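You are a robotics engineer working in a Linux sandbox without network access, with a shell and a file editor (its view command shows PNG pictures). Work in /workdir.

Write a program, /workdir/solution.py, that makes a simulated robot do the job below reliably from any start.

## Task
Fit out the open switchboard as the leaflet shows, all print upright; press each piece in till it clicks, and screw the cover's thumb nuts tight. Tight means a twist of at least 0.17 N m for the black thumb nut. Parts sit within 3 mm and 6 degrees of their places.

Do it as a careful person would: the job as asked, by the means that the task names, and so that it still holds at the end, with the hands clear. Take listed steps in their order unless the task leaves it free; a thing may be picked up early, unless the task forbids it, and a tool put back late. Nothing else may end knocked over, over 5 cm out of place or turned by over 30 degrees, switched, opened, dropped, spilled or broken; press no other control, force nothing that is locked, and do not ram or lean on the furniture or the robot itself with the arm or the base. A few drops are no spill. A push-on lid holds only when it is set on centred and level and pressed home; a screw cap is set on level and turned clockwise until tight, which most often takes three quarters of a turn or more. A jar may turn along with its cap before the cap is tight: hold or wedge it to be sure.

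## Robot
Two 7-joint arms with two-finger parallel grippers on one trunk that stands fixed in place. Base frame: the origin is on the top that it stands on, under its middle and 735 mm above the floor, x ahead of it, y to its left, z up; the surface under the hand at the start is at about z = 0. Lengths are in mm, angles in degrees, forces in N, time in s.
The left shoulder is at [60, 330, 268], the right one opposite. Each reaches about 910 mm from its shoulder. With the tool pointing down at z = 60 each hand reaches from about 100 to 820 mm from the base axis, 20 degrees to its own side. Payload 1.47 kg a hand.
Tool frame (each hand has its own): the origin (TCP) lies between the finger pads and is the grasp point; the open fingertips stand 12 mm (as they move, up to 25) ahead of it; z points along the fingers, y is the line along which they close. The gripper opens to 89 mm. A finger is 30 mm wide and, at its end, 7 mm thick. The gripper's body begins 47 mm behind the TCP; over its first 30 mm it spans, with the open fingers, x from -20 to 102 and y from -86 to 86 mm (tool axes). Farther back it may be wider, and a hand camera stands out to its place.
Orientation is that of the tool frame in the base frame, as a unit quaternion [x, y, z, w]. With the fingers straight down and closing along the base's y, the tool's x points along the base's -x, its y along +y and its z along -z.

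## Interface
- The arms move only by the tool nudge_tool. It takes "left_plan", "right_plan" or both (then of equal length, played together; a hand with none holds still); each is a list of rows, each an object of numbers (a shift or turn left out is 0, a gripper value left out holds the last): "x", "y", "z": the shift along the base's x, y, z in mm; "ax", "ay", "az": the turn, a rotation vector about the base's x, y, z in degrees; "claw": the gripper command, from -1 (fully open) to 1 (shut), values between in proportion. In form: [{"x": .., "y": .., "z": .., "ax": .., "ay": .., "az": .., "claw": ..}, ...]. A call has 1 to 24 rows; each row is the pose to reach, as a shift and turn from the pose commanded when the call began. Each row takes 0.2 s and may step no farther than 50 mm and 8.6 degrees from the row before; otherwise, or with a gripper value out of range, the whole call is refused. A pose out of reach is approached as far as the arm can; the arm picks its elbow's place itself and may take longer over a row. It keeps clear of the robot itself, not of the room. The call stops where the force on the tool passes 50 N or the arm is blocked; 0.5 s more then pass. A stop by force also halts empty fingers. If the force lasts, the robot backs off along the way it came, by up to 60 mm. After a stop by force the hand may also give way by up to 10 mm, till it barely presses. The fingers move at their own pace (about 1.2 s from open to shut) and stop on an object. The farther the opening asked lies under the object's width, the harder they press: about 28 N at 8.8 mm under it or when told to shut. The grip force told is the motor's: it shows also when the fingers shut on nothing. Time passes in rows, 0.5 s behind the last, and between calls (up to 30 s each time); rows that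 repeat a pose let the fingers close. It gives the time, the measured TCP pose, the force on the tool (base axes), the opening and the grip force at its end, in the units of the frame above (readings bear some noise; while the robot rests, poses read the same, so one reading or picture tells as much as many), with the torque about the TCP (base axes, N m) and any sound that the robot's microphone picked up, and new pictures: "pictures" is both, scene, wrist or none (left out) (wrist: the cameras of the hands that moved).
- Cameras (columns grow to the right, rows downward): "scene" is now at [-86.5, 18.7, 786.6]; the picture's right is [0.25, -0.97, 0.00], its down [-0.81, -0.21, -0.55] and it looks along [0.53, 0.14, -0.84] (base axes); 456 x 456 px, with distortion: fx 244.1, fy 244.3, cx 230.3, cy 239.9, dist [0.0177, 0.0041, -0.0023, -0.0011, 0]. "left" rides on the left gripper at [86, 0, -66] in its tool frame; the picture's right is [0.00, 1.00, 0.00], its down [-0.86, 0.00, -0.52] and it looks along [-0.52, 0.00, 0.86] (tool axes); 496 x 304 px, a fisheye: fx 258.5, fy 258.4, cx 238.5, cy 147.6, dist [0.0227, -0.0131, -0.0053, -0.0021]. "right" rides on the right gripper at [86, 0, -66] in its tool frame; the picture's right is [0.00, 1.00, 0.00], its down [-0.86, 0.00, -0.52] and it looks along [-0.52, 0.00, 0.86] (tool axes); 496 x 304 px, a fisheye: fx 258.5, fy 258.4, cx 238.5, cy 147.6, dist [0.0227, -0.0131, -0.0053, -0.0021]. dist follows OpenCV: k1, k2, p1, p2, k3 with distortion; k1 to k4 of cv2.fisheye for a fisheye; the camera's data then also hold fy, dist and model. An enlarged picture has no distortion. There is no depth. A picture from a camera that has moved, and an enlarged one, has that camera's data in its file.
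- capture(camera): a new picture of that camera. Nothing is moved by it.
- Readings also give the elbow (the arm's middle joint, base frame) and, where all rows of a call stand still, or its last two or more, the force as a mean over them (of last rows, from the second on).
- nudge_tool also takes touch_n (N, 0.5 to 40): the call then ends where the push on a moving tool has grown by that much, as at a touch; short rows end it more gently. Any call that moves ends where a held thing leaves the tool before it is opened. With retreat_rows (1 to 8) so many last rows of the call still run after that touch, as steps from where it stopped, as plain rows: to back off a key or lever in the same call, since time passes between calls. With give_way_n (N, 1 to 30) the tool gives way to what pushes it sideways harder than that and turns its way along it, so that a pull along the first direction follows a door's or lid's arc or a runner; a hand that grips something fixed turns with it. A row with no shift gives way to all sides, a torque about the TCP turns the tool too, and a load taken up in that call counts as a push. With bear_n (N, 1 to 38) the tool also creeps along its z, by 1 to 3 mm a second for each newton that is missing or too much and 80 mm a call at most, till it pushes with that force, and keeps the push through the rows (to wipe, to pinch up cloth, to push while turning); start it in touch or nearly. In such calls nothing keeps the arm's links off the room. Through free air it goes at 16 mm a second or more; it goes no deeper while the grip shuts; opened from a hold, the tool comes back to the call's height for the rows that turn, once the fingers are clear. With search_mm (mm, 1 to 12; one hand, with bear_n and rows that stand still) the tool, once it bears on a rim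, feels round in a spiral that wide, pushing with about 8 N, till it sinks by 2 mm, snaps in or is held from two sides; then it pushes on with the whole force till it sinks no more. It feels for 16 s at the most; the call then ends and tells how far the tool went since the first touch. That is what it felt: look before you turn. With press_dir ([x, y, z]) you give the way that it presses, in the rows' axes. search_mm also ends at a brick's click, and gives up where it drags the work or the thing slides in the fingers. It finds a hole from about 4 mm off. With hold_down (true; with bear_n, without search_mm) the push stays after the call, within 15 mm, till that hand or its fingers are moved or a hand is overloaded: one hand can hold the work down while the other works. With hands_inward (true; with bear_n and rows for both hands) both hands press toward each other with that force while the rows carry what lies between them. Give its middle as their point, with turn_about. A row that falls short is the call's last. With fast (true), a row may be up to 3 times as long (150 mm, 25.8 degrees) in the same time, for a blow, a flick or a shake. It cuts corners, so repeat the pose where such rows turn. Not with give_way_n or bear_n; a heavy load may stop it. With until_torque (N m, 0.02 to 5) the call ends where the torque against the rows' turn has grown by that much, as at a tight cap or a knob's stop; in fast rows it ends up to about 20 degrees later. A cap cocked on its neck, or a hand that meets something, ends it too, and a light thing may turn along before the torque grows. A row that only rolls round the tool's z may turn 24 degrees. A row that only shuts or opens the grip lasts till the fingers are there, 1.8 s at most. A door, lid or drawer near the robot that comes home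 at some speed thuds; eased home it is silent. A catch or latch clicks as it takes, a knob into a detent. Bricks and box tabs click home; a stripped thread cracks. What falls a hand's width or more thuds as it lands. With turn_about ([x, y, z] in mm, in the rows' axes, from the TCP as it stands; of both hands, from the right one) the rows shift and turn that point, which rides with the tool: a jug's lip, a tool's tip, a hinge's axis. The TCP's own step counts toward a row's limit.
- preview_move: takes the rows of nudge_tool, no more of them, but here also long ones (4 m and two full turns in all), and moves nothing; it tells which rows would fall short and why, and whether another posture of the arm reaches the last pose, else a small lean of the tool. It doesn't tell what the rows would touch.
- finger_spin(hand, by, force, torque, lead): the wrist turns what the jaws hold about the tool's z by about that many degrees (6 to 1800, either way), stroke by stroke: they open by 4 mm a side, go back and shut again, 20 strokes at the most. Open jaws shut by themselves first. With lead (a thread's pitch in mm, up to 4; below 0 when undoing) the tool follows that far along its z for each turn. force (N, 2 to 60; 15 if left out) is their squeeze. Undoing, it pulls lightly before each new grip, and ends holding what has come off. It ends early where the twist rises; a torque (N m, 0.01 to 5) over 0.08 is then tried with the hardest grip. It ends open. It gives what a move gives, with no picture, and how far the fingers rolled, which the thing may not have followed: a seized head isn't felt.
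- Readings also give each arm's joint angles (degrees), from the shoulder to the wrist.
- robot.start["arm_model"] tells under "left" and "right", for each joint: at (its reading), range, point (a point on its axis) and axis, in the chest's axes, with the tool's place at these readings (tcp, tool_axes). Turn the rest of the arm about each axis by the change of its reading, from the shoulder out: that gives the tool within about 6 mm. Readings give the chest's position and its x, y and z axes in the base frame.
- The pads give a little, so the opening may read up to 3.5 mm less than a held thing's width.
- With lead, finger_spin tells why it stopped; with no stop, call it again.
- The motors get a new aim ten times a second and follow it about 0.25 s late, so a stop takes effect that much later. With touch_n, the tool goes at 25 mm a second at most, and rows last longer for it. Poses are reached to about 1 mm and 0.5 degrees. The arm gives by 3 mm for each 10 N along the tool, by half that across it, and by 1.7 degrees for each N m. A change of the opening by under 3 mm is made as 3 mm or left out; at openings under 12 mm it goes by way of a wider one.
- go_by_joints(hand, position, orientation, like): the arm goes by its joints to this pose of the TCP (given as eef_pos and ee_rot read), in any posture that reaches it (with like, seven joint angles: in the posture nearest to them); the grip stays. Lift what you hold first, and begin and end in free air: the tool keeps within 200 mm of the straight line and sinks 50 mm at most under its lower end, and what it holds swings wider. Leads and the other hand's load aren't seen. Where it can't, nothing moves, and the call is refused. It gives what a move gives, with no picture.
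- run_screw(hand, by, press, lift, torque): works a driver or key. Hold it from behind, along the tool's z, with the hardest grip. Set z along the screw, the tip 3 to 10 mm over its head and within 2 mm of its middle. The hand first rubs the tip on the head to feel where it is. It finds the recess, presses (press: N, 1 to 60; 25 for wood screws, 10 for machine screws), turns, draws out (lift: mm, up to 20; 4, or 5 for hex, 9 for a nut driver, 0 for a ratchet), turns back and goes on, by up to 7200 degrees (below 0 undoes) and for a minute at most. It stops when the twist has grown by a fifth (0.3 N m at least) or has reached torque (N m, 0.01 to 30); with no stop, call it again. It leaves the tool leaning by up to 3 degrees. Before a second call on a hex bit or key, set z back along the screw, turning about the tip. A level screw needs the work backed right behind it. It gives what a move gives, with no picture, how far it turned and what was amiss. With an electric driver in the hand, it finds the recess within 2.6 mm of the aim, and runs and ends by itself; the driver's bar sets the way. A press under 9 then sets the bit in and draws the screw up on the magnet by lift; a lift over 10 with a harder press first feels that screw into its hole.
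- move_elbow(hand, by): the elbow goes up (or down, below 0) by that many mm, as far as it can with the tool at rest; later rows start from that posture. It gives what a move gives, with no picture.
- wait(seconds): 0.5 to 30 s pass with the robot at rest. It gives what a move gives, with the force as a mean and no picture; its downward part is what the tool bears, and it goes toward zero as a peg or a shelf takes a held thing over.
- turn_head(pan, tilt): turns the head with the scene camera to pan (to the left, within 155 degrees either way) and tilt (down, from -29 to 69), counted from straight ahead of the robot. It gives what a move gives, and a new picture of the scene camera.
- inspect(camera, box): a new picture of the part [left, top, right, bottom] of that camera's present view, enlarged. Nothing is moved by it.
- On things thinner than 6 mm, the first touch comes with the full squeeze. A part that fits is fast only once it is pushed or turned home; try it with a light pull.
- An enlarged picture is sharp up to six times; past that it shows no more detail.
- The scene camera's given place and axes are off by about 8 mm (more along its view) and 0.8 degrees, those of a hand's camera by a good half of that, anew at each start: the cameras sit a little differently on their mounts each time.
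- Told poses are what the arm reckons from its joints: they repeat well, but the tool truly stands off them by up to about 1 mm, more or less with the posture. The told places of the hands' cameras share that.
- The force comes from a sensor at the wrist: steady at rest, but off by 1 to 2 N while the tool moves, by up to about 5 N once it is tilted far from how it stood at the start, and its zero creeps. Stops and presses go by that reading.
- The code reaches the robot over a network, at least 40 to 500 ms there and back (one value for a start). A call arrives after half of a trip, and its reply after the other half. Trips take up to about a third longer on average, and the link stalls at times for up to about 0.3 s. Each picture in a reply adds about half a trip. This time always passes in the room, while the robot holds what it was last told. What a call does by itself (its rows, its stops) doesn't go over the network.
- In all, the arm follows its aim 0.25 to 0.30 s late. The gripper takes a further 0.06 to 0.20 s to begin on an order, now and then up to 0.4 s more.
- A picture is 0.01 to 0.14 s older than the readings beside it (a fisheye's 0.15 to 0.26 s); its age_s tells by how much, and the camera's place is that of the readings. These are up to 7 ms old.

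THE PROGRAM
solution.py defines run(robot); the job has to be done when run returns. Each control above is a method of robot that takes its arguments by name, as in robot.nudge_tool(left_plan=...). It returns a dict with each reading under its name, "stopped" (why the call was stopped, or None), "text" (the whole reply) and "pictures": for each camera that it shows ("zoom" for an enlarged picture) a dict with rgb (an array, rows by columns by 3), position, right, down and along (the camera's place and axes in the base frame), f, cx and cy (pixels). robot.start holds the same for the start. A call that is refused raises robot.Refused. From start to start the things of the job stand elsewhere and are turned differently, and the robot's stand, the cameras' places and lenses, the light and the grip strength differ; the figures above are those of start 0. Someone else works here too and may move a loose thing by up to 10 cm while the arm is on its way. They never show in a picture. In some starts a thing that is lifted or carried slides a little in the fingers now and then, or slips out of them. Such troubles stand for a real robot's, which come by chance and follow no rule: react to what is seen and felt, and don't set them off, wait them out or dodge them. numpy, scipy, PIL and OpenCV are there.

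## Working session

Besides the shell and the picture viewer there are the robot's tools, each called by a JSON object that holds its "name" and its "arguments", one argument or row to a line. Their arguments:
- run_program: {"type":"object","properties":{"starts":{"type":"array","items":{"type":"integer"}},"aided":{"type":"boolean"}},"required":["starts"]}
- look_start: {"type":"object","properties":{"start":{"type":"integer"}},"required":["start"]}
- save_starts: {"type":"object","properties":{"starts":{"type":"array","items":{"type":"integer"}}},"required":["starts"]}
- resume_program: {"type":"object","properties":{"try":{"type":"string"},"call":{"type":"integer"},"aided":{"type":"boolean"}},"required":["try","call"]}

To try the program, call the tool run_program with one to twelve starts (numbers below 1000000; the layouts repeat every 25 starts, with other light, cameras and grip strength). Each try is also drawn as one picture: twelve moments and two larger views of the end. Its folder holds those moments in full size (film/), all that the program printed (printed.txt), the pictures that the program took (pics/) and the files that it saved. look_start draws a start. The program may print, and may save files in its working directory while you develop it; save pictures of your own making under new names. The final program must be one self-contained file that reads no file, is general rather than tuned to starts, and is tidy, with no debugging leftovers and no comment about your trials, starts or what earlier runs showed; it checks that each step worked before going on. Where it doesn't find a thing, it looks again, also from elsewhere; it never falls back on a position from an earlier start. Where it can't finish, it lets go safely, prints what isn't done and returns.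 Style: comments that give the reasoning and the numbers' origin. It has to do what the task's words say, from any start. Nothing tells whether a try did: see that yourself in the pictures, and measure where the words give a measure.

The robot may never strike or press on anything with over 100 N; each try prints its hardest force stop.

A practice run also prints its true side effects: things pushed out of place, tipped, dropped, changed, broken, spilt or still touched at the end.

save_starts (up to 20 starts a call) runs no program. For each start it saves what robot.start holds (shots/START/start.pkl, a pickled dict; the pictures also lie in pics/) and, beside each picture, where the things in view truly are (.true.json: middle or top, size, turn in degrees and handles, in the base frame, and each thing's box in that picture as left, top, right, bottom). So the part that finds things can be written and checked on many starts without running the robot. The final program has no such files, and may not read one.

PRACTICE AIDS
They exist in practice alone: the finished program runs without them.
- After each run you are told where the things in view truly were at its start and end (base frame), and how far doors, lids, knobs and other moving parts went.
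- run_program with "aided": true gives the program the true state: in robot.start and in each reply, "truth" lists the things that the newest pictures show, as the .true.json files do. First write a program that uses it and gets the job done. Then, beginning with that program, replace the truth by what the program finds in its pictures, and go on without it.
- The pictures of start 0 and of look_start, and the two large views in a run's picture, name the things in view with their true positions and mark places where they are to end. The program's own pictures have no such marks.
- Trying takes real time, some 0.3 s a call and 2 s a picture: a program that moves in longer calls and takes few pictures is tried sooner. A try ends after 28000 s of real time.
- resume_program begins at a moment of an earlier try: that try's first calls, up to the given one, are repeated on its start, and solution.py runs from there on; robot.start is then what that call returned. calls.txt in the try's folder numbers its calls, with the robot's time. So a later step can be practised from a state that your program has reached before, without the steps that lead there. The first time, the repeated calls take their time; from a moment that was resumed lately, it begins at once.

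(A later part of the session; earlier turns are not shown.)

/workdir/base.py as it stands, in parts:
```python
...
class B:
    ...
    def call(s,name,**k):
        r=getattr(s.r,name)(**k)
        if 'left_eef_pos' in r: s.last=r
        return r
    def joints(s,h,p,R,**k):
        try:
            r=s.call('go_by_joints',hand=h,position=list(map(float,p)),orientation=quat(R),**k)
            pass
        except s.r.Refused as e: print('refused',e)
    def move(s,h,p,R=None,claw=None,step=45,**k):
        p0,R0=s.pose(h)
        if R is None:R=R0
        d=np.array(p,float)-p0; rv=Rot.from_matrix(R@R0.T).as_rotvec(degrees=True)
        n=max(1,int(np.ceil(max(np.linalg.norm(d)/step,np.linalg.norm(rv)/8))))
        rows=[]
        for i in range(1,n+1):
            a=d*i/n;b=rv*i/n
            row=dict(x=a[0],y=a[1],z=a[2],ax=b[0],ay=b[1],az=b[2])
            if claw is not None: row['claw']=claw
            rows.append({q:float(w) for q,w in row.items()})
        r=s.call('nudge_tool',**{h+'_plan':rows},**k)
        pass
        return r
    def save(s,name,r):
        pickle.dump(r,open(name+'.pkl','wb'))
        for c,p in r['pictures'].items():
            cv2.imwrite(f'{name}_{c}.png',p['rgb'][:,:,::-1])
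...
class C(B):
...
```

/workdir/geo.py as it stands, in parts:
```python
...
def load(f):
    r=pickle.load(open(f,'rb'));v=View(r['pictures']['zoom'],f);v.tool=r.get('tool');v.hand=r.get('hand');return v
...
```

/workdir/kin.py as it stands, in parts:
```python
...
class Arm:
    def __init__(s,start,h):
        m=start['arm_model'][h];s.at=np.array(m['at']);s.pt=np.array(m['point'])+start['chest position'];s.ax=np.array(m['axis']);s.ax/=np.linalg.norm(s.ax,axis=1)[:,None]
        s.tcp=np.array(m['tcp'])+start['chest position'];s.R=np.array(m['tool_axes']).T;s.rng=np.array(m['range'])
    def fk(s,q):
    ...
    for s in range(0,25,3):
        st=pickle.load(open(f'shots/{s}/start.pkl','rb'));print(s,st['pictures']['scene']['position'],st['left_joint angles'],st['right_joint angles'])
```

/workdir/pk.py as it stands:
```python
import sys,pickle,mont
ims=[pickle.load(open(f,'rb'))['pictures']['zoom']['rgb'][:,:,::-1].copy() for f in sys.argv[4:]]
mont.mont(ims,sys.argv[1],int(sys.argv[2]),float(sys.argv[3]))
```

View /workdir/v/a.png

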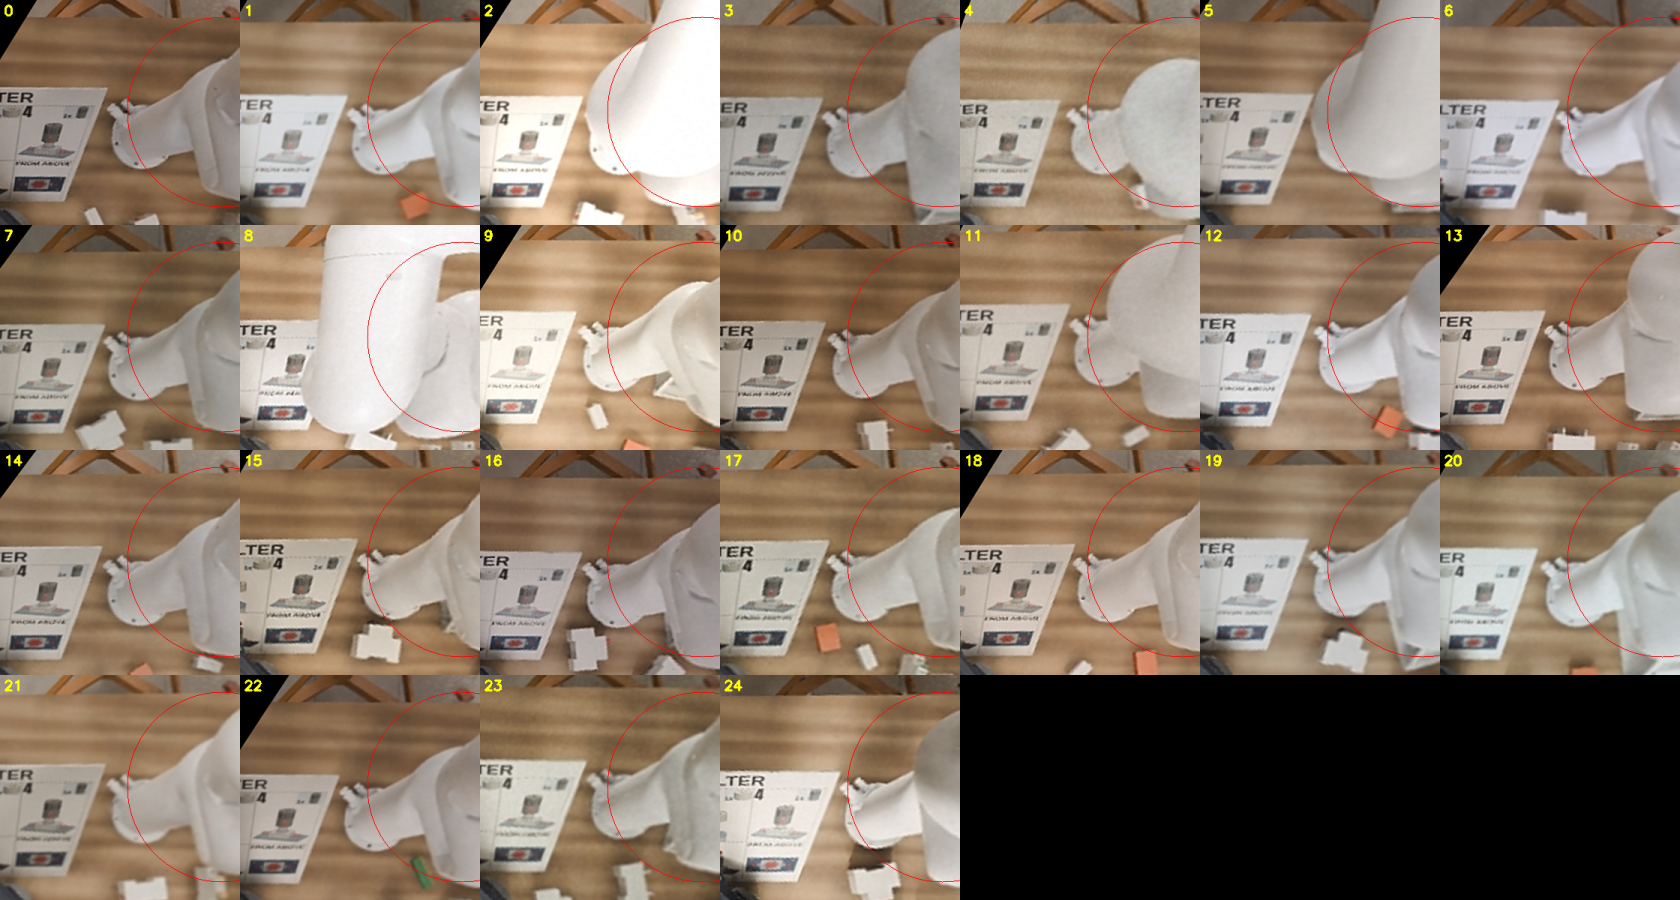

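```bash
cd /workdir
cat base.py > solution.py; cat >> solution.py <<'E'
class Arm:
    def __init__(s,start,h):
        m=start['arm_model'][h];s.at=np.array(m['at']);s.pt=np.array(m['point'])+start['chest position'];s.ax=np.array(m['axis']);s.ax/=np.linalg.norm(s.ax,axis=1)[:,None]
        s.tcp=np.array(m['tcp'])+start['chest position'];s.R=np.array(m['tool_axes']).T;s.rng=np.array(m['range'])
    def fk(s,q):
        R=np.eye(3);t=np.zeros(3);P=[];A=[]
        Rs=Rot.from_rotvec(s.ax*(q-s.at)[:,None],degrees=True).as_matrix()
        for p,a,r in zip(s.pt,s.ax,Rs):
            P.append(R@p+t);A.append(R@a);t=t+R@(p-r@p);R=R@r
        return R@s.tcp+t,R@s.R,np.array(P),np.array(A)
import time
def run(robot):
    np.set_printoptions(precision=1,suppress=True,linewidth=200)
    b=C(robot);a=Arm(robot.start,'left');T=[0,time.time()]
    def rep(n):
        r=b.last;print(n,round(r['time_s']-T[0],2),'real',round(time.time()-T[1],1),np.array(r['left_joint angles']),r['left_eef_pos'],r['stopped']);T[:]=r['time_s'],time.time()
    b.call('wait',seconds=.5);rep('wait')
    b.call('nudge_tool',left_plan=[dict(az=-23.*i) for i in range(1,3)]);rep('roll46')
    b.call('nudge_tool',left_plan=[dict(az=23.*i) for i in range(1,3)]);rep('back')
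    b.call('move_elbow',hand='left',by=60);rep('elbow')
    for q in ([-5,10,0,75,0,65,40],[-5,10,0,75,0,65,-140],[-5,10,0,75,0,65,-120],[40,-25,0,40,0,65,-120],[40,-25,0,40,0,65,150],[-5,10,0,75,0,65,40],[-5,10,0,70,0,60,40],[50,-30,0,45,-40,60,40]):
        q=np.array(q,float);q[3]=q[3]
        p,R,_,_=a.fk(q);print('   goal',p,R[:,2])
        b.joints('left',p,R,like=q.tolist());rep('joints')
    print(b.last['text'])
    q=np.array([-5,10,0,75,0,65,40.]);p,R,_,_=a.fk(q);b.joints('left',p,R,like=q.tolist());rep('joints')
    b.call('nudge_tool',left_plan=[dict(y=-140.*i,az=-10.*i) for i in (1,2)],fast=True);rep('fast')
    b.call('nudge_tool',left_plan=[dict(y=140.*i,az=10.*i) for i in (1,2)],fast=True);rep('fast')
    b.call('nudge_tool',left_plan=[dict(az=-23.*i) for i in range(1,6)]);rep('roll115')
    b.call('move_elbow',hand='left',by=100);rep('elbow')
    for c in (0.,.3,.3,1,-1): b.call('nudge_tool',left_plan=[dict(claw=c)]);rep('claw %s %s'%(c,b.last['left_opening']))
    for c in (-.5,-.8,.5,.75): b.call('nudge_tool',left_plan=[dict(claw=c)]);rep('claw %s %s'%(c,b.last['left_opening']))
    r=robot.inspect(camera='left',box=[0,0,496,304]);p=r['pictures']['zoom'];print(p['rgb'].shape,p['f'],p['cx'],p['cy'],p['along'],round(time.time()-T[1],1));b.save('wide',r);T[1]=time.time()
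    r=robot.inspect(camera='left',box=[88,0,388,300]);p=r['pictures']['zoom'];print(p['rgb'].shape,p['f'],p['cx'],p['cy'],p['along'],round(time.time()-T[1],1));T[1]=time.time()
    r=robot.capture(camera='left');print(round(time.time()-T[1],1),r.keys())
E
```

```text
(no output)
```

{"name": "run_program", "arguments": {
  "starts": [2]
}}

```text
start 2: the program crashed; ended at 35 s after 16 calls; force stops 0; side effects: none; picture: runs/013_start2/film.png
truly, at the start (base frame, mm): grey front cover middle [770.0, 569.0, 11.0], turned 127.0 degrees; cable entry plate middle [730.0, 241.0, 17.0], turned -141.0 degrees; red main switch middle [305.0, 120.0, 38.0], turned 51.0 degrees; black leakage switch middle [338.0, -38.0, 18.0], turned -37.0 degrees; surge protector base middle [134.0, 181.0, 18.0], turned 120.0 degrees; orange surge cartridge middle [195.0, 123.0, 7.0], turned -132.0 degrees; orange surge cartridge middle [545.0, 150.0, 7.0], turned -49.0 degrees; green circuit breaker middle [458.0, 45.0, 38.0], turned 49.0 degrees; green circuit breaker middle [256.0, 223.0, 38.0], turned 54.0 degrees; blue circuit breaker middle [479.0, 80.0, 38.0], turned 44.0 degrees; yellow circuit breaker middle [340.0, 170.0, 38.0], turned 49.0 degrees; blue circuit breaker middle [416.0, 166.0, 38.0], turned 42.0 degrees; yellow circuit breaker middle [260.0, 302.0, 38.0], turned 59.0 degrees; blue neutral bar middle [625.0, 242.0, 5.0], turned -141.0 degrees; green earth bar middle [417.0, -73.0, 5.0], turned -127.0 degrees; black thumb nut middle [545.0, 224.0, 9.0], turned -44.0 degrees
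truly, at the end (base frame, mm): grey front cover middle [770.0, 569.0, 11.0], turned 127.0 degrees; cable entry plate middle [730.0, 241.0, 17.0], turned -141.0 degrees; red main switch middle [305.0, 120.0, 38.0], turned 51.0 degrees; black leakage switch middle [338.0, -38.0, 18.0], turned -37.0 degrees; surge protector base middle [134.0, 181.0, 18.0], turned 120.0 degrees; orange surge cartridge middle [195.0, 123.0, 7.0], turned -132.0 degrees; orange surge cartridge middle [545.0, 150.0, 7.0], turned -49.0 degrees; green circuit breaker middle [458.0, 45.0, 38.0], turned 49.0 degrees; green circuit breaker middle [256.0, 223.0, 38.0], turned 54.0 degrees; blue circuit breaker middle [479.0, 80.0, 38.0], turned 44.0 degrees; yellow circuit breaker middle [340.0, 170.0, 38.0], turned 49.0 degrees; blue circuit breaker middle [416.0, 166.0, 38.0], turned 42.0 degrees; yellow circuit breaker middle [260.0, 302.0, 38.0], turned 59.0 degrees; blue neutral bar middle [625.0, 242.0, 5.0], turned -141.0 degrees; green earth bar middle [417.0, -73.0, 5.0], turned -127.0 degrees; black thumb nut middle [545.0, 224.0, 9.0], turned -44.0 degrees
l 1.3 [  -4.9   10.1    0.    74.9   -0.3   65.1 -119.9] [683.8, 384.3, 478.4] None
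   goal [ 188.3  222.4 1024.2] [ 0.8 -0.6  0.2]
joints 2.6 real 3.9 [  40.1  -25.3   -0.1   40.8    0.    64.5 -120.2] [189.8, 221.5, 1023.5] None
   goal [ 188.3  222.4 1024.2] [ 0.8 -0.6  0.2]
joints 7.0 real 6.4 [ 35.9 -24.9  -0.6  39.8   5.   65.4 148.4] [187.8, 222.6, 1024.0] None
   goal [684.  384.5 478.7] [ 0.5  0.  -0.9]
joints 3.2 real 4.0 [-4.4 10.  -0.8 75.1  0.2 64.8 39.8] [684.4, 384.8, 478.6] None
   goal [700.9 386.  543. ] [ 0.6  0.1 -0.8]
joints 1.0 real 1.1 [-4.2 10.  -0.9 70.1  0.1 60.  39.9] [701.1, 386.3, 541.7] None
   goal [ 205.5  332.3 1046.7] [ 0.9 -0.2  0.3]
joints 2.1 real 1.9 [ 47.8 -30.1  -0.7  45.  -36.8  59.4  39.1] [204.4, 334.1, 1046.8] None
time_s: 29.9
left_eef_pos: [204.4, 334.1, 1046.8]
left_ee_rot: [0.581, 0.081, 0.75, 0.305]
left_ft_force: [-0.1, -0.3, -0.3]
left_moment: [-0.02, -0.04, 0.03]
left_opening: 88.8
left_grasp_force: 0.0
left_joint angles: [47.8, -30.1, -0.7, 45.0, -36.8, 59.4, 39.1]
left_elbow: [-8.0, 406.1, 548.0]
right_eef_pos: [455.3, 85.9, 301.1]
right_ee_rot: [0.0, 1.0, 0.001, 0.0]
right_ft_force: [0.1, 0.2, 0.2]
right_moment: [-0.03, 0.01, 0.0]
right_opening: 88.8
right_grasp_force: 0.1
right_joint angles: [42.9, 19.5, 4.5, 79.8, -1.5, 80.6, -132.6]
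right_elbow: [164.9, -227.0, 526.9]
chest position: [0.1, 0.1, 267.9]
chest axes: [[1.0, 0.0001, 0.0], [-0.0001, 1.0, 0.0], [0.0, 0.0, 1.0]]
head pan, tilt: [13.2, 57.0]
joints 2.0 real 2.9 [-5.4 10.4  0.5 74.5 -0.1 65.4 40. ] [684.7, 385.5, 477.6] None
fast 1.2 real 1.3 [13.5 20.2 11.  61.  -8.  69.7 48.4] [682.9, 101.3, 478.3] None
fast 1.2 real 1.2 [-5.1 10.1  0.1 74.9  0.2 65.1 39.9] [683.7, 383.4, 478.9] None
Traceback (most recent call last):
  File "solution.py", line 95, in run
    b.call('nudge_tool',left_plan=[dict(az=-23.*i) for i in range(1,6)]);rep('roll115')
    ~~~~~~^^^^^^^^^^^^^^^^^^^^^^^^^^^^^^^^^^^^^^^^^^^^^^^^^^^^^^^^^^^^^^
  File "solution.py", line 15, in call
    r=getattr(s.r,name)(**k)
Refused: row 1 steps farther than a row can; nothing moved
```

```bash
cd /workdir; head -14 runs/013_start2/printed.txt; cat runs/013_start2/calls.txt | head -20
```

```text
wait 1.1 real 1.0 [-48.9 -40.8  26.6 129.5  17.1  88.2 151.3] [355.1, 379.0, 337.3] None
roll46 1.2 real 1.0 [-36.3 -37.6  18.6 130.   11.3  86.2 111.6] [355.2, 379.2, 336.9] None
back 1.1 real 1.1 [-48.4 -40.8  26.3 129.6  16.9  88.1 152.1] [355.0, 378.9, 337.0] None
elbow 1.4 real 1.1 [-23.5 -35.7   9.9 130.2   5.8  85.1 164.2] [355.0, 379.1, 337.1] None
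   goal [684.  384.5 478.7] [ 0.5  0.  -0.9]
joints 3.4 real 3.0 [-8.1 10.3  3.7 74.6 -1.  65.4 40.6] [684.0, 384.2, 478.1] None
   goal [683.9 384.5 478.7] [ 0.5  0.  -0.9]
joints 4.4 real 5.5 [  -6.1   10.1    1.4   74.8   -0.4   65.2 -139.5] [683.8, 384.2, 478.3] None
   goal [683.9 384.5 478.7] [ 0.5  0.  -0.9]
joints 1.4 real 1.3 [  -4.9   10.1    0.    74.9   -0.3   65.1 -119.9] [683.8, 384.3, 478.4] None
   goal [ 188.3  222.4 1024.2] [ 0.8 -0.6  0.2]
joints 2.6 real 3.9 [  40.1  -25.3   -0.1   40.8    0.    64.5 -120.2] [189.8, 221.5, 1023.5] None
   goal [ 188.3  222.4 1024.2] [ 0.8 -0.6  0.2]
joints 7.0 real 6.4 [ 35.9 -24.9  -0.6  39.8   5.   65.4 148.4] [187.8, 222.6, 1024.0] None
1 1.1 s wait
2 2.3 s nudge_tool
3 3.4 s nudge_tool
4 4.8 s move_elbow
5 8.2 s go_by_joints
6 12.6 s go_by_joints
7 14.0 s go_by_joints
8 16.6 s go_by_joints
9 23.6 s go_by_joints
10 26.8 s go_by_joints
11 27.8 s go_by_joints
12 29.9 s go_by_joints
13 31.9 s go_by_joints
14 33.1 s nudge_tool
15 34.3 s nudge_tool
```

```bash
cd /workdir
python3 pk.py v/a.png 6 0.68 $(for s in 0 1 2 4 6 8; do echo runs/012_start$s/l2.pkl; done) $(for s in 0 1 2 4 6 8; do echo runs/012_start$s/l5.pkl; done) $(for s in 0 1 2 4 6 8; do echo runs/012_start$s/r3.pkl; done) $(for s in 3 5 7 9 10 11; do echo runs/012_start$s/l2.pkl; done) $(for s in 3 5 7 9 10 11; do echo runs/012_start$s/r2.pkl; done)
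```

```text
(no output)
```

View /workdir/v/a.png

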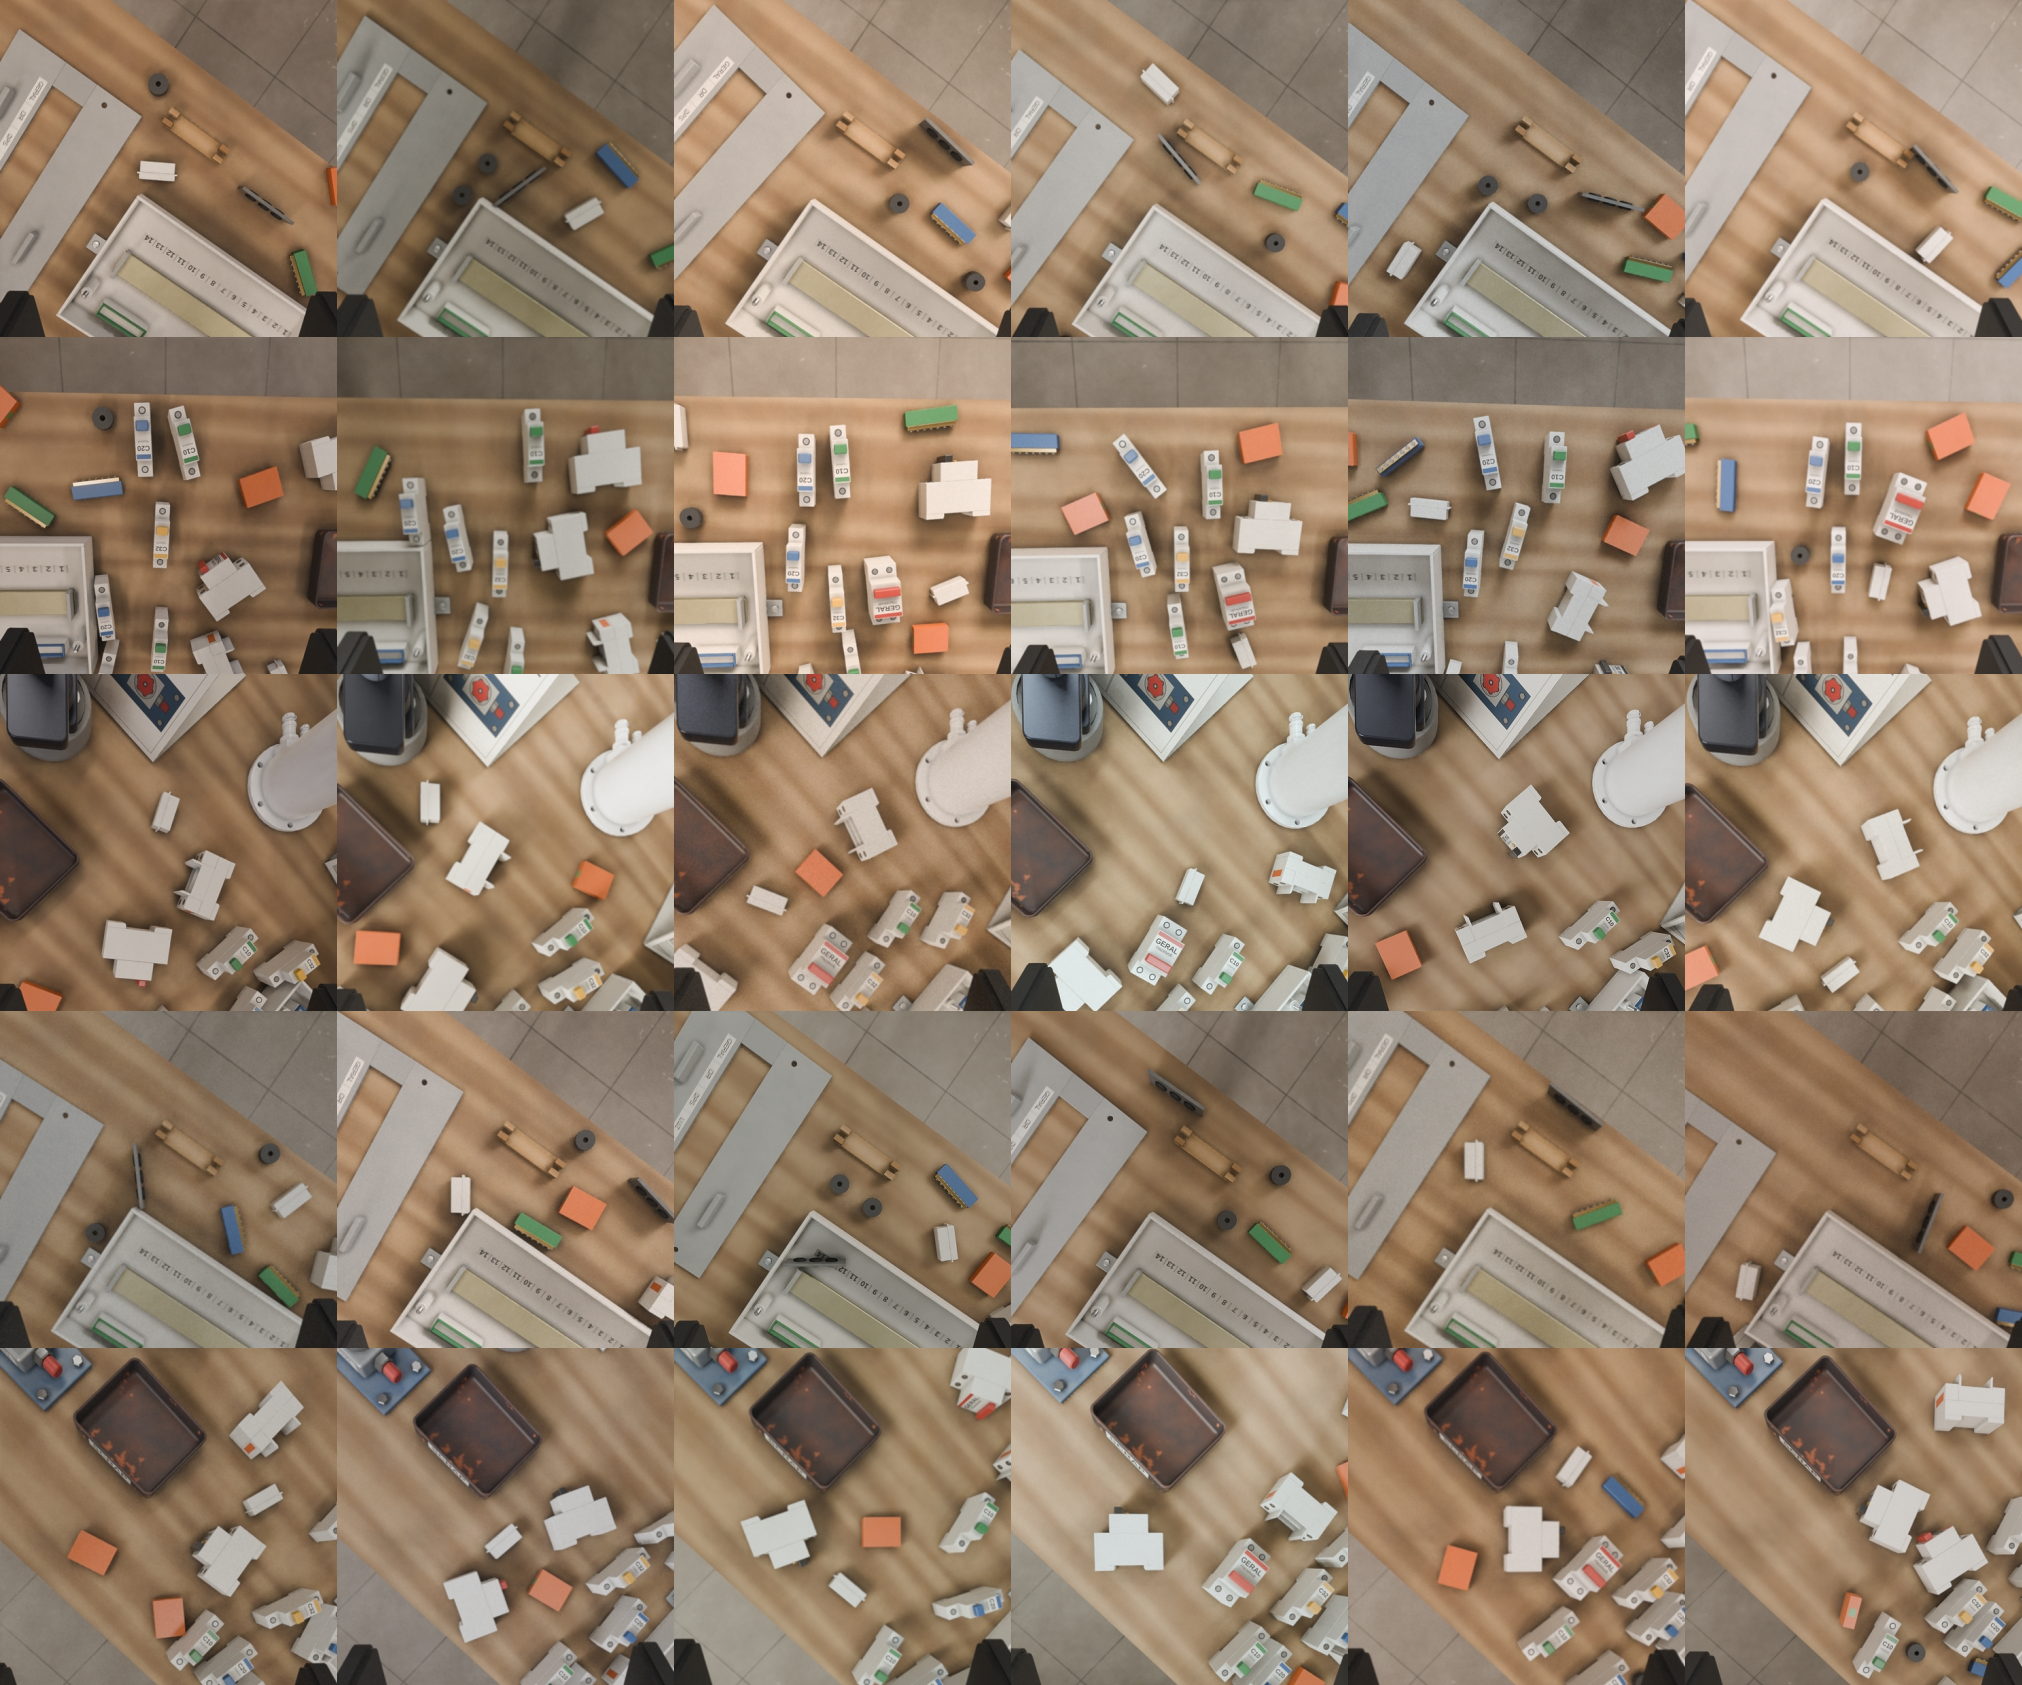

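```bash
cd /workdir; cat fitparts2.py | head -60; cat fitbox2.py | head -50; ls runs/008_start2/*.pkl | xargs -n1 basename | tr '\n' ' '; ls runs/007_start2/*.pkl | xargs -n1 basename | tr '\n' ' '; python3 -c "
import pickle
d=pickle.load(open('partfit.pkl','rb'))
print({k:({a:round(b,1) for a,b in v.items() if a[0] not in 'vc'} if isinstance(v,dict) else round(v,1)) for k,v in d.items() if not(k[0]=='v' and k[1].isdigit())})
d=pickle.load(open('boxfit.pkl','rb'));print({a:round(b,1) for a,b in d.items() if a[0] not in 'v'})" | sed 's/np.float64//g'
```

```text
from fitparts import *
x0.update(ka=45,sa=-60,kx=623,ky=155,la=-39)
n=[v.name.split('/')[-1][:-4] for v in V]
poses=[k for k in x0 if len(k)==2 and k[0] in 'mlbcrpksg' and k[1] in 'xya']
dims=[k for k in x0 if k not in poses and not (k[0]=='c' and k[1].isdigit())]
cam=[f'c{k}' for k in range(6)]
x,sd,ims=fit(V,build,x0,poses,rounds=((20,10),(14,6),(10,4),(6,2)),per_view=None,verbose=False)
x,sd,ims=fit(V,build,x,poses+dims+cam,prior={k:(x0[k],1.) for k in dims},rounds=((10,4),(8,3),(6,2),(4,1.5),(3,1),(3,.7)))
print(', '.join(f'{k}={x[k]:.2f}' for k in sd if k[0]!='v'))
print(np.std([x[k] for k in sd if k[0]=='v' and k[-1] in '012']))
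pickle.dump(x,open('partfit.pkl','wb'))
mont.mont([ims[n.index(k)] for k in('main_7','leak_5','brk_9','bar_1','plate_1','blank_1','blank_3','surge_10')],'v/a.png',4,.45)
from geo import *
import glob,mont
src=open('fitbox.py').read().split("cam=[f'c")[0]; exec(src)
pf=pickle.load(open('partfit.pkl','rb'));cam=[f'c{k}' for k in range(6)]
x0.update({k:pf[k] for k in cam});x0.update(x=509.1,y=367,a=44.85,W=162,Hf=93,Hb=93,top=51,t=3,fl=4,sl=41,sb=16,hx=85,hy=64.5,hl=35.5,hw=8.8,hz=30,hz0=24,hl0=35.5,hw0=8.8,rz=11.5,e0=127,e1=132,ew=20,ez=28,g0=35,g1=46,go=4,gi=4,gz=52,gt=2)
x,sd,ims=fit(V,build,x0,['x','y','a','W','Hb','top'],rounds=((8,3),(6,2),(4,1.5),(3,1)),step=3,verbose=False)
d=[k for k in x0 if k not in cam+['Hf']]
x,sd,ims=fit(V,build,x,d+cam,prior={**{k:(x[k],.3 if k in('gt','e1','gi') else 1) for k in d},**{k:(pf[k],.1 if k<'c3' else .02) for k in cam}},rounds=((6,2),(4,1.5),(3,1),(3,.7),(2,.5)),step=3)
print(', '.join(f'{k}={x[k]:.2f}' for k in sd if k[0]!='v'))
pickle.dump(x,open('boxfit.pkl','wb'))
n=[v.name.split('/')[-1][:-4] for v in V]
# rectified, gridded views for reading off small features
def ortho(v,z,x0_,x1,y0,y1,s=8):
    X,Y=np.meshgrid(np.arange(x0_,x1,1/s),np.arange(y1,y0,-1/s));P=np.c_[X.ravel(),Y.ravel(),np.full(X.size,z)]@Rz(x['a']).T+[x['x'],x['y'],0]
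    p=v.proj(P,np.array([x[k] for k in cam])).astype('f');im=cv2.remap(v.rgb[:,:,::-1].copy(),p[:,0].reshape(X.shape),p[:,1].reshape(X.shape),cv2.INTER_CUBIC)
    for a in range(int(np.ceil(x0_/5))*5,int(x1),5):
        for b in range(int(np.ceil(y0/5))*5,int(y1),5): cv2.circle(im,(int((a-x0_)*s),int((y1-b)*s)),1+(a%10==0 and b%10==0),(0,0,255),-1)
    cv2.putText(im,f'{x0_},{y1} z{z}',(2,14),0,.5,(0,0,0));return im
g=lambda k:V[n.index(k)]
mont.mont([ortho(g('box0_1'),x['gz'],-55,-25,75,105,13),ortho(g('box2_1'),x['gz'],25,55,75,105,13),ortho(g('box0_0'),x['hz'],-125,-95,50,80,13),ortho(g('box5_0'),x['ez'],-145,-115,0,30,13)]+[cv2.resize(ims[n.index(k)],(390,390),interpolation=cv2.INTER_AREA) for k in('box3_0','box3_1','box5_0','box6_1')],'v/a.png',4,1.1)
def tri(*obs):
    M=np.zeros((3,3));b=np.zeros(3);L=[]
    for k,px,py in obs:
        v=g(k);o,A=v.cam(np.array([x[k] for k in cam]));d=np.array([(px-v.c[0])/v.f,(py-v.c[1])/v.f,1])@A;d/=np.linalg.norm(d);P=np.eye(3)-np.outer(d,d);M+=P;b+=P@o;L.append((P,o))
    X=np.linalg.solve(M,b);return ((X-[x['x'],x['y'],0])@Rz(x['a'])).round(1),round(max(np.linalg.norm(P@(X-o)) for P,o in L),1)
print('stud L',tri(('box0_0',70,299),('box3_0',448,326),('box6_0',86,252)),'post',tri(('box0_0',92,306),('box3_0',433,286),('box6_0',99,231)))
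print('stud R',tri(('box0_2',345,300),('box3_2',155,325),('box6_1',360,253)),'post',tri(('box0_2',327,306),('box3_2',169,286),('box6_1',348,233)))
bar_0.pkl bar_1.pkl bar_2.pkl bar_3.pkl bar_4.pkl blank_0.pkl blank_1.pkl blank_2.pkl blank_3.pkl blank_4.pkl brk_5.pkl brk_6.pkl brk_7.pkl brk_8.pkl brk_9.pkl cart2_10.pkl cart2_11.pkl cart2_12.pkl cart2_13.pkl cart_0.pkl cart_1.pkl cart_2.pkl cart_3.pkl cart_4.pkl cover_14_0.pkl cover_14_1.pkl cover_15_0.pkl cover_15_1.pkl cover_16_0.pkl cover_16_1.pkl gbar_5.pkl gbar_6.pkl gbar_7.pkl gbar_8.pkl gbar_9.pkl grip_0.pkl grip_1.pkl grip_2.pkl grip_3.pkl grip_4.pkl leak_5.pkl leak_6.pkl leak_7.pkl leak_8.pkl leak_9.pkl main_5.pkl main_6.pkl main_7.pkl main_8.pkl main_9.pkl nut_0.pkl nut_1.pkl nut_2.pkl nut_3.pkl nut_4.pkl plate_0.pkl plate_1.pkl plate_2.pkl plate_3.pkl plate_4.pkl surge_10.pkl surge_11.pkl surge_12.pkl surge_13.pkl tip_0.pkl tip_1.pkl tip_2.pkl tip_3.pkl tip_4.pkl box0.pkl box0_0.pkl box0_1.pkl box0_2.pkl box1.pkl box1_0.pkl box1_1.pkl box2.pkl box2_0.pkl box2_1.pkl box2_2.pkl box3.pkl box3_0.pkl box3_1.pkl box3_2.pkl box4.pkl box4_0.pkl box4_1.pkl box5.pkl box5_0.pkl box5_1.pkl box6.pkl box6_0.pkl box6_1.pkl {'w2': (17.8), 'w1': (8.7), 'L': (39.9), 'rec': (18.0), 'ft': (6.2), 'sh': (43.8), 'nl': (22.3), 'nz': (66.0), 'l0': (-16.7), 'l1': (-7.3), 'lz': (74.5), 'lm': (2.4), 's0': (16.6), 's1': (21.7), 'cw': (6.9), 'cl': (19.4), 'cz': (49.8), 'bl': (32.0), 'bw': (5.5), 'bz': (16.2), 'bl2': (29.8), 'bw2': (3.2), 'bz2': (21.1), 'pl': (40.0), 'pt': (2.0), 'pz': (34.9), 'kw': (8.5), 'kl': (22.4), 'kf': (26.3), 'kz0': (8.9), 'kz1': (8.9), 'kz': (23.0), 'e0': (21.0), 'e1': (22.5), 'ez': (56.1), 'sz': (43.9), 'mx': (304.5), 'my': (119.7), 'ma': (51.4), 'lx': (336.9), 'ly': (-38.1), 'la': (-41.2), 'bx': (415.4), 'by': (165.7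), 'ba': (41.8), 'cx': (544.9), 'cy': (149.3), 'ca': (130.6), 'rx': (624.0), 'ry': (242.7), 'ra': (-141.5), 'px': (729.9), 'py': (240.7), 'pa': (-141.3), 'kx': (626.3), 'ky': (154.0), 'ka': (43.4), 'sx': (134.3), 'sy': (181.1), 'sa': (-63.5), 'gx': (415.5), 'gy': (-72.8), 'ga': (-127.4), 'c0': (-2.7), 'c1': (0.7), 'c2': (9.2), 'c3': (-0.4), 'c4': (-0.3), 'c5': (0.0)}
{'x': (509.1), 'y': (367.3), 'a': (45.0), 'W': (162.0), 'Hf': 93, 'Hb': (93.1), 'top': (52.1), 't': (3.8), 'fl': (3.1), 'sl': (40.9), 'sb': (17.4), 'hx': (85.1), 'hy': (64.4), 'hl': (35.4), 'hw': (8.7), 'hz': (31.3), 'hz0': (25.2), 'hl0': (35.5), 'hw0': (8.6), 'ry': (0.1), 'rw': (17.5), 'rz': (11.5), 'e0': (127.6), 'e1': (133.0), 'ew': (20.1), 'ez': (26.4), 'g0': (35.0), 'g1': (46.1), 'go': (3.7), 'gi': (3.6), 'gz': (52.4), 'gt': (3.1), 'hx0': (0.1), 'r0': (0.0), 'c0': (-2.7), 'c1': (0.6), 'c2': (9.2), 'c3': (-0.3), 'c4': (-0.3), 'c5': (0.0)}
```

```bash
cd /workdir; R=runs/008_start2; python3 pk.py v/a.png 6 0.66 $R/{surge_10,surge_11,surge_12,surge_13,cart2_10,cart_1,blank_1,blank_2,blank_3,plate_1,plate_2,plate_3,nut_1,nut_2,bar_1,leak_5,leak_7,main_7}.pkl runs/007_start2/{box0_0,box0_1,box3_0,box3_1,box5_0,box6_1}.pkl
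```

```text
(no output)
```

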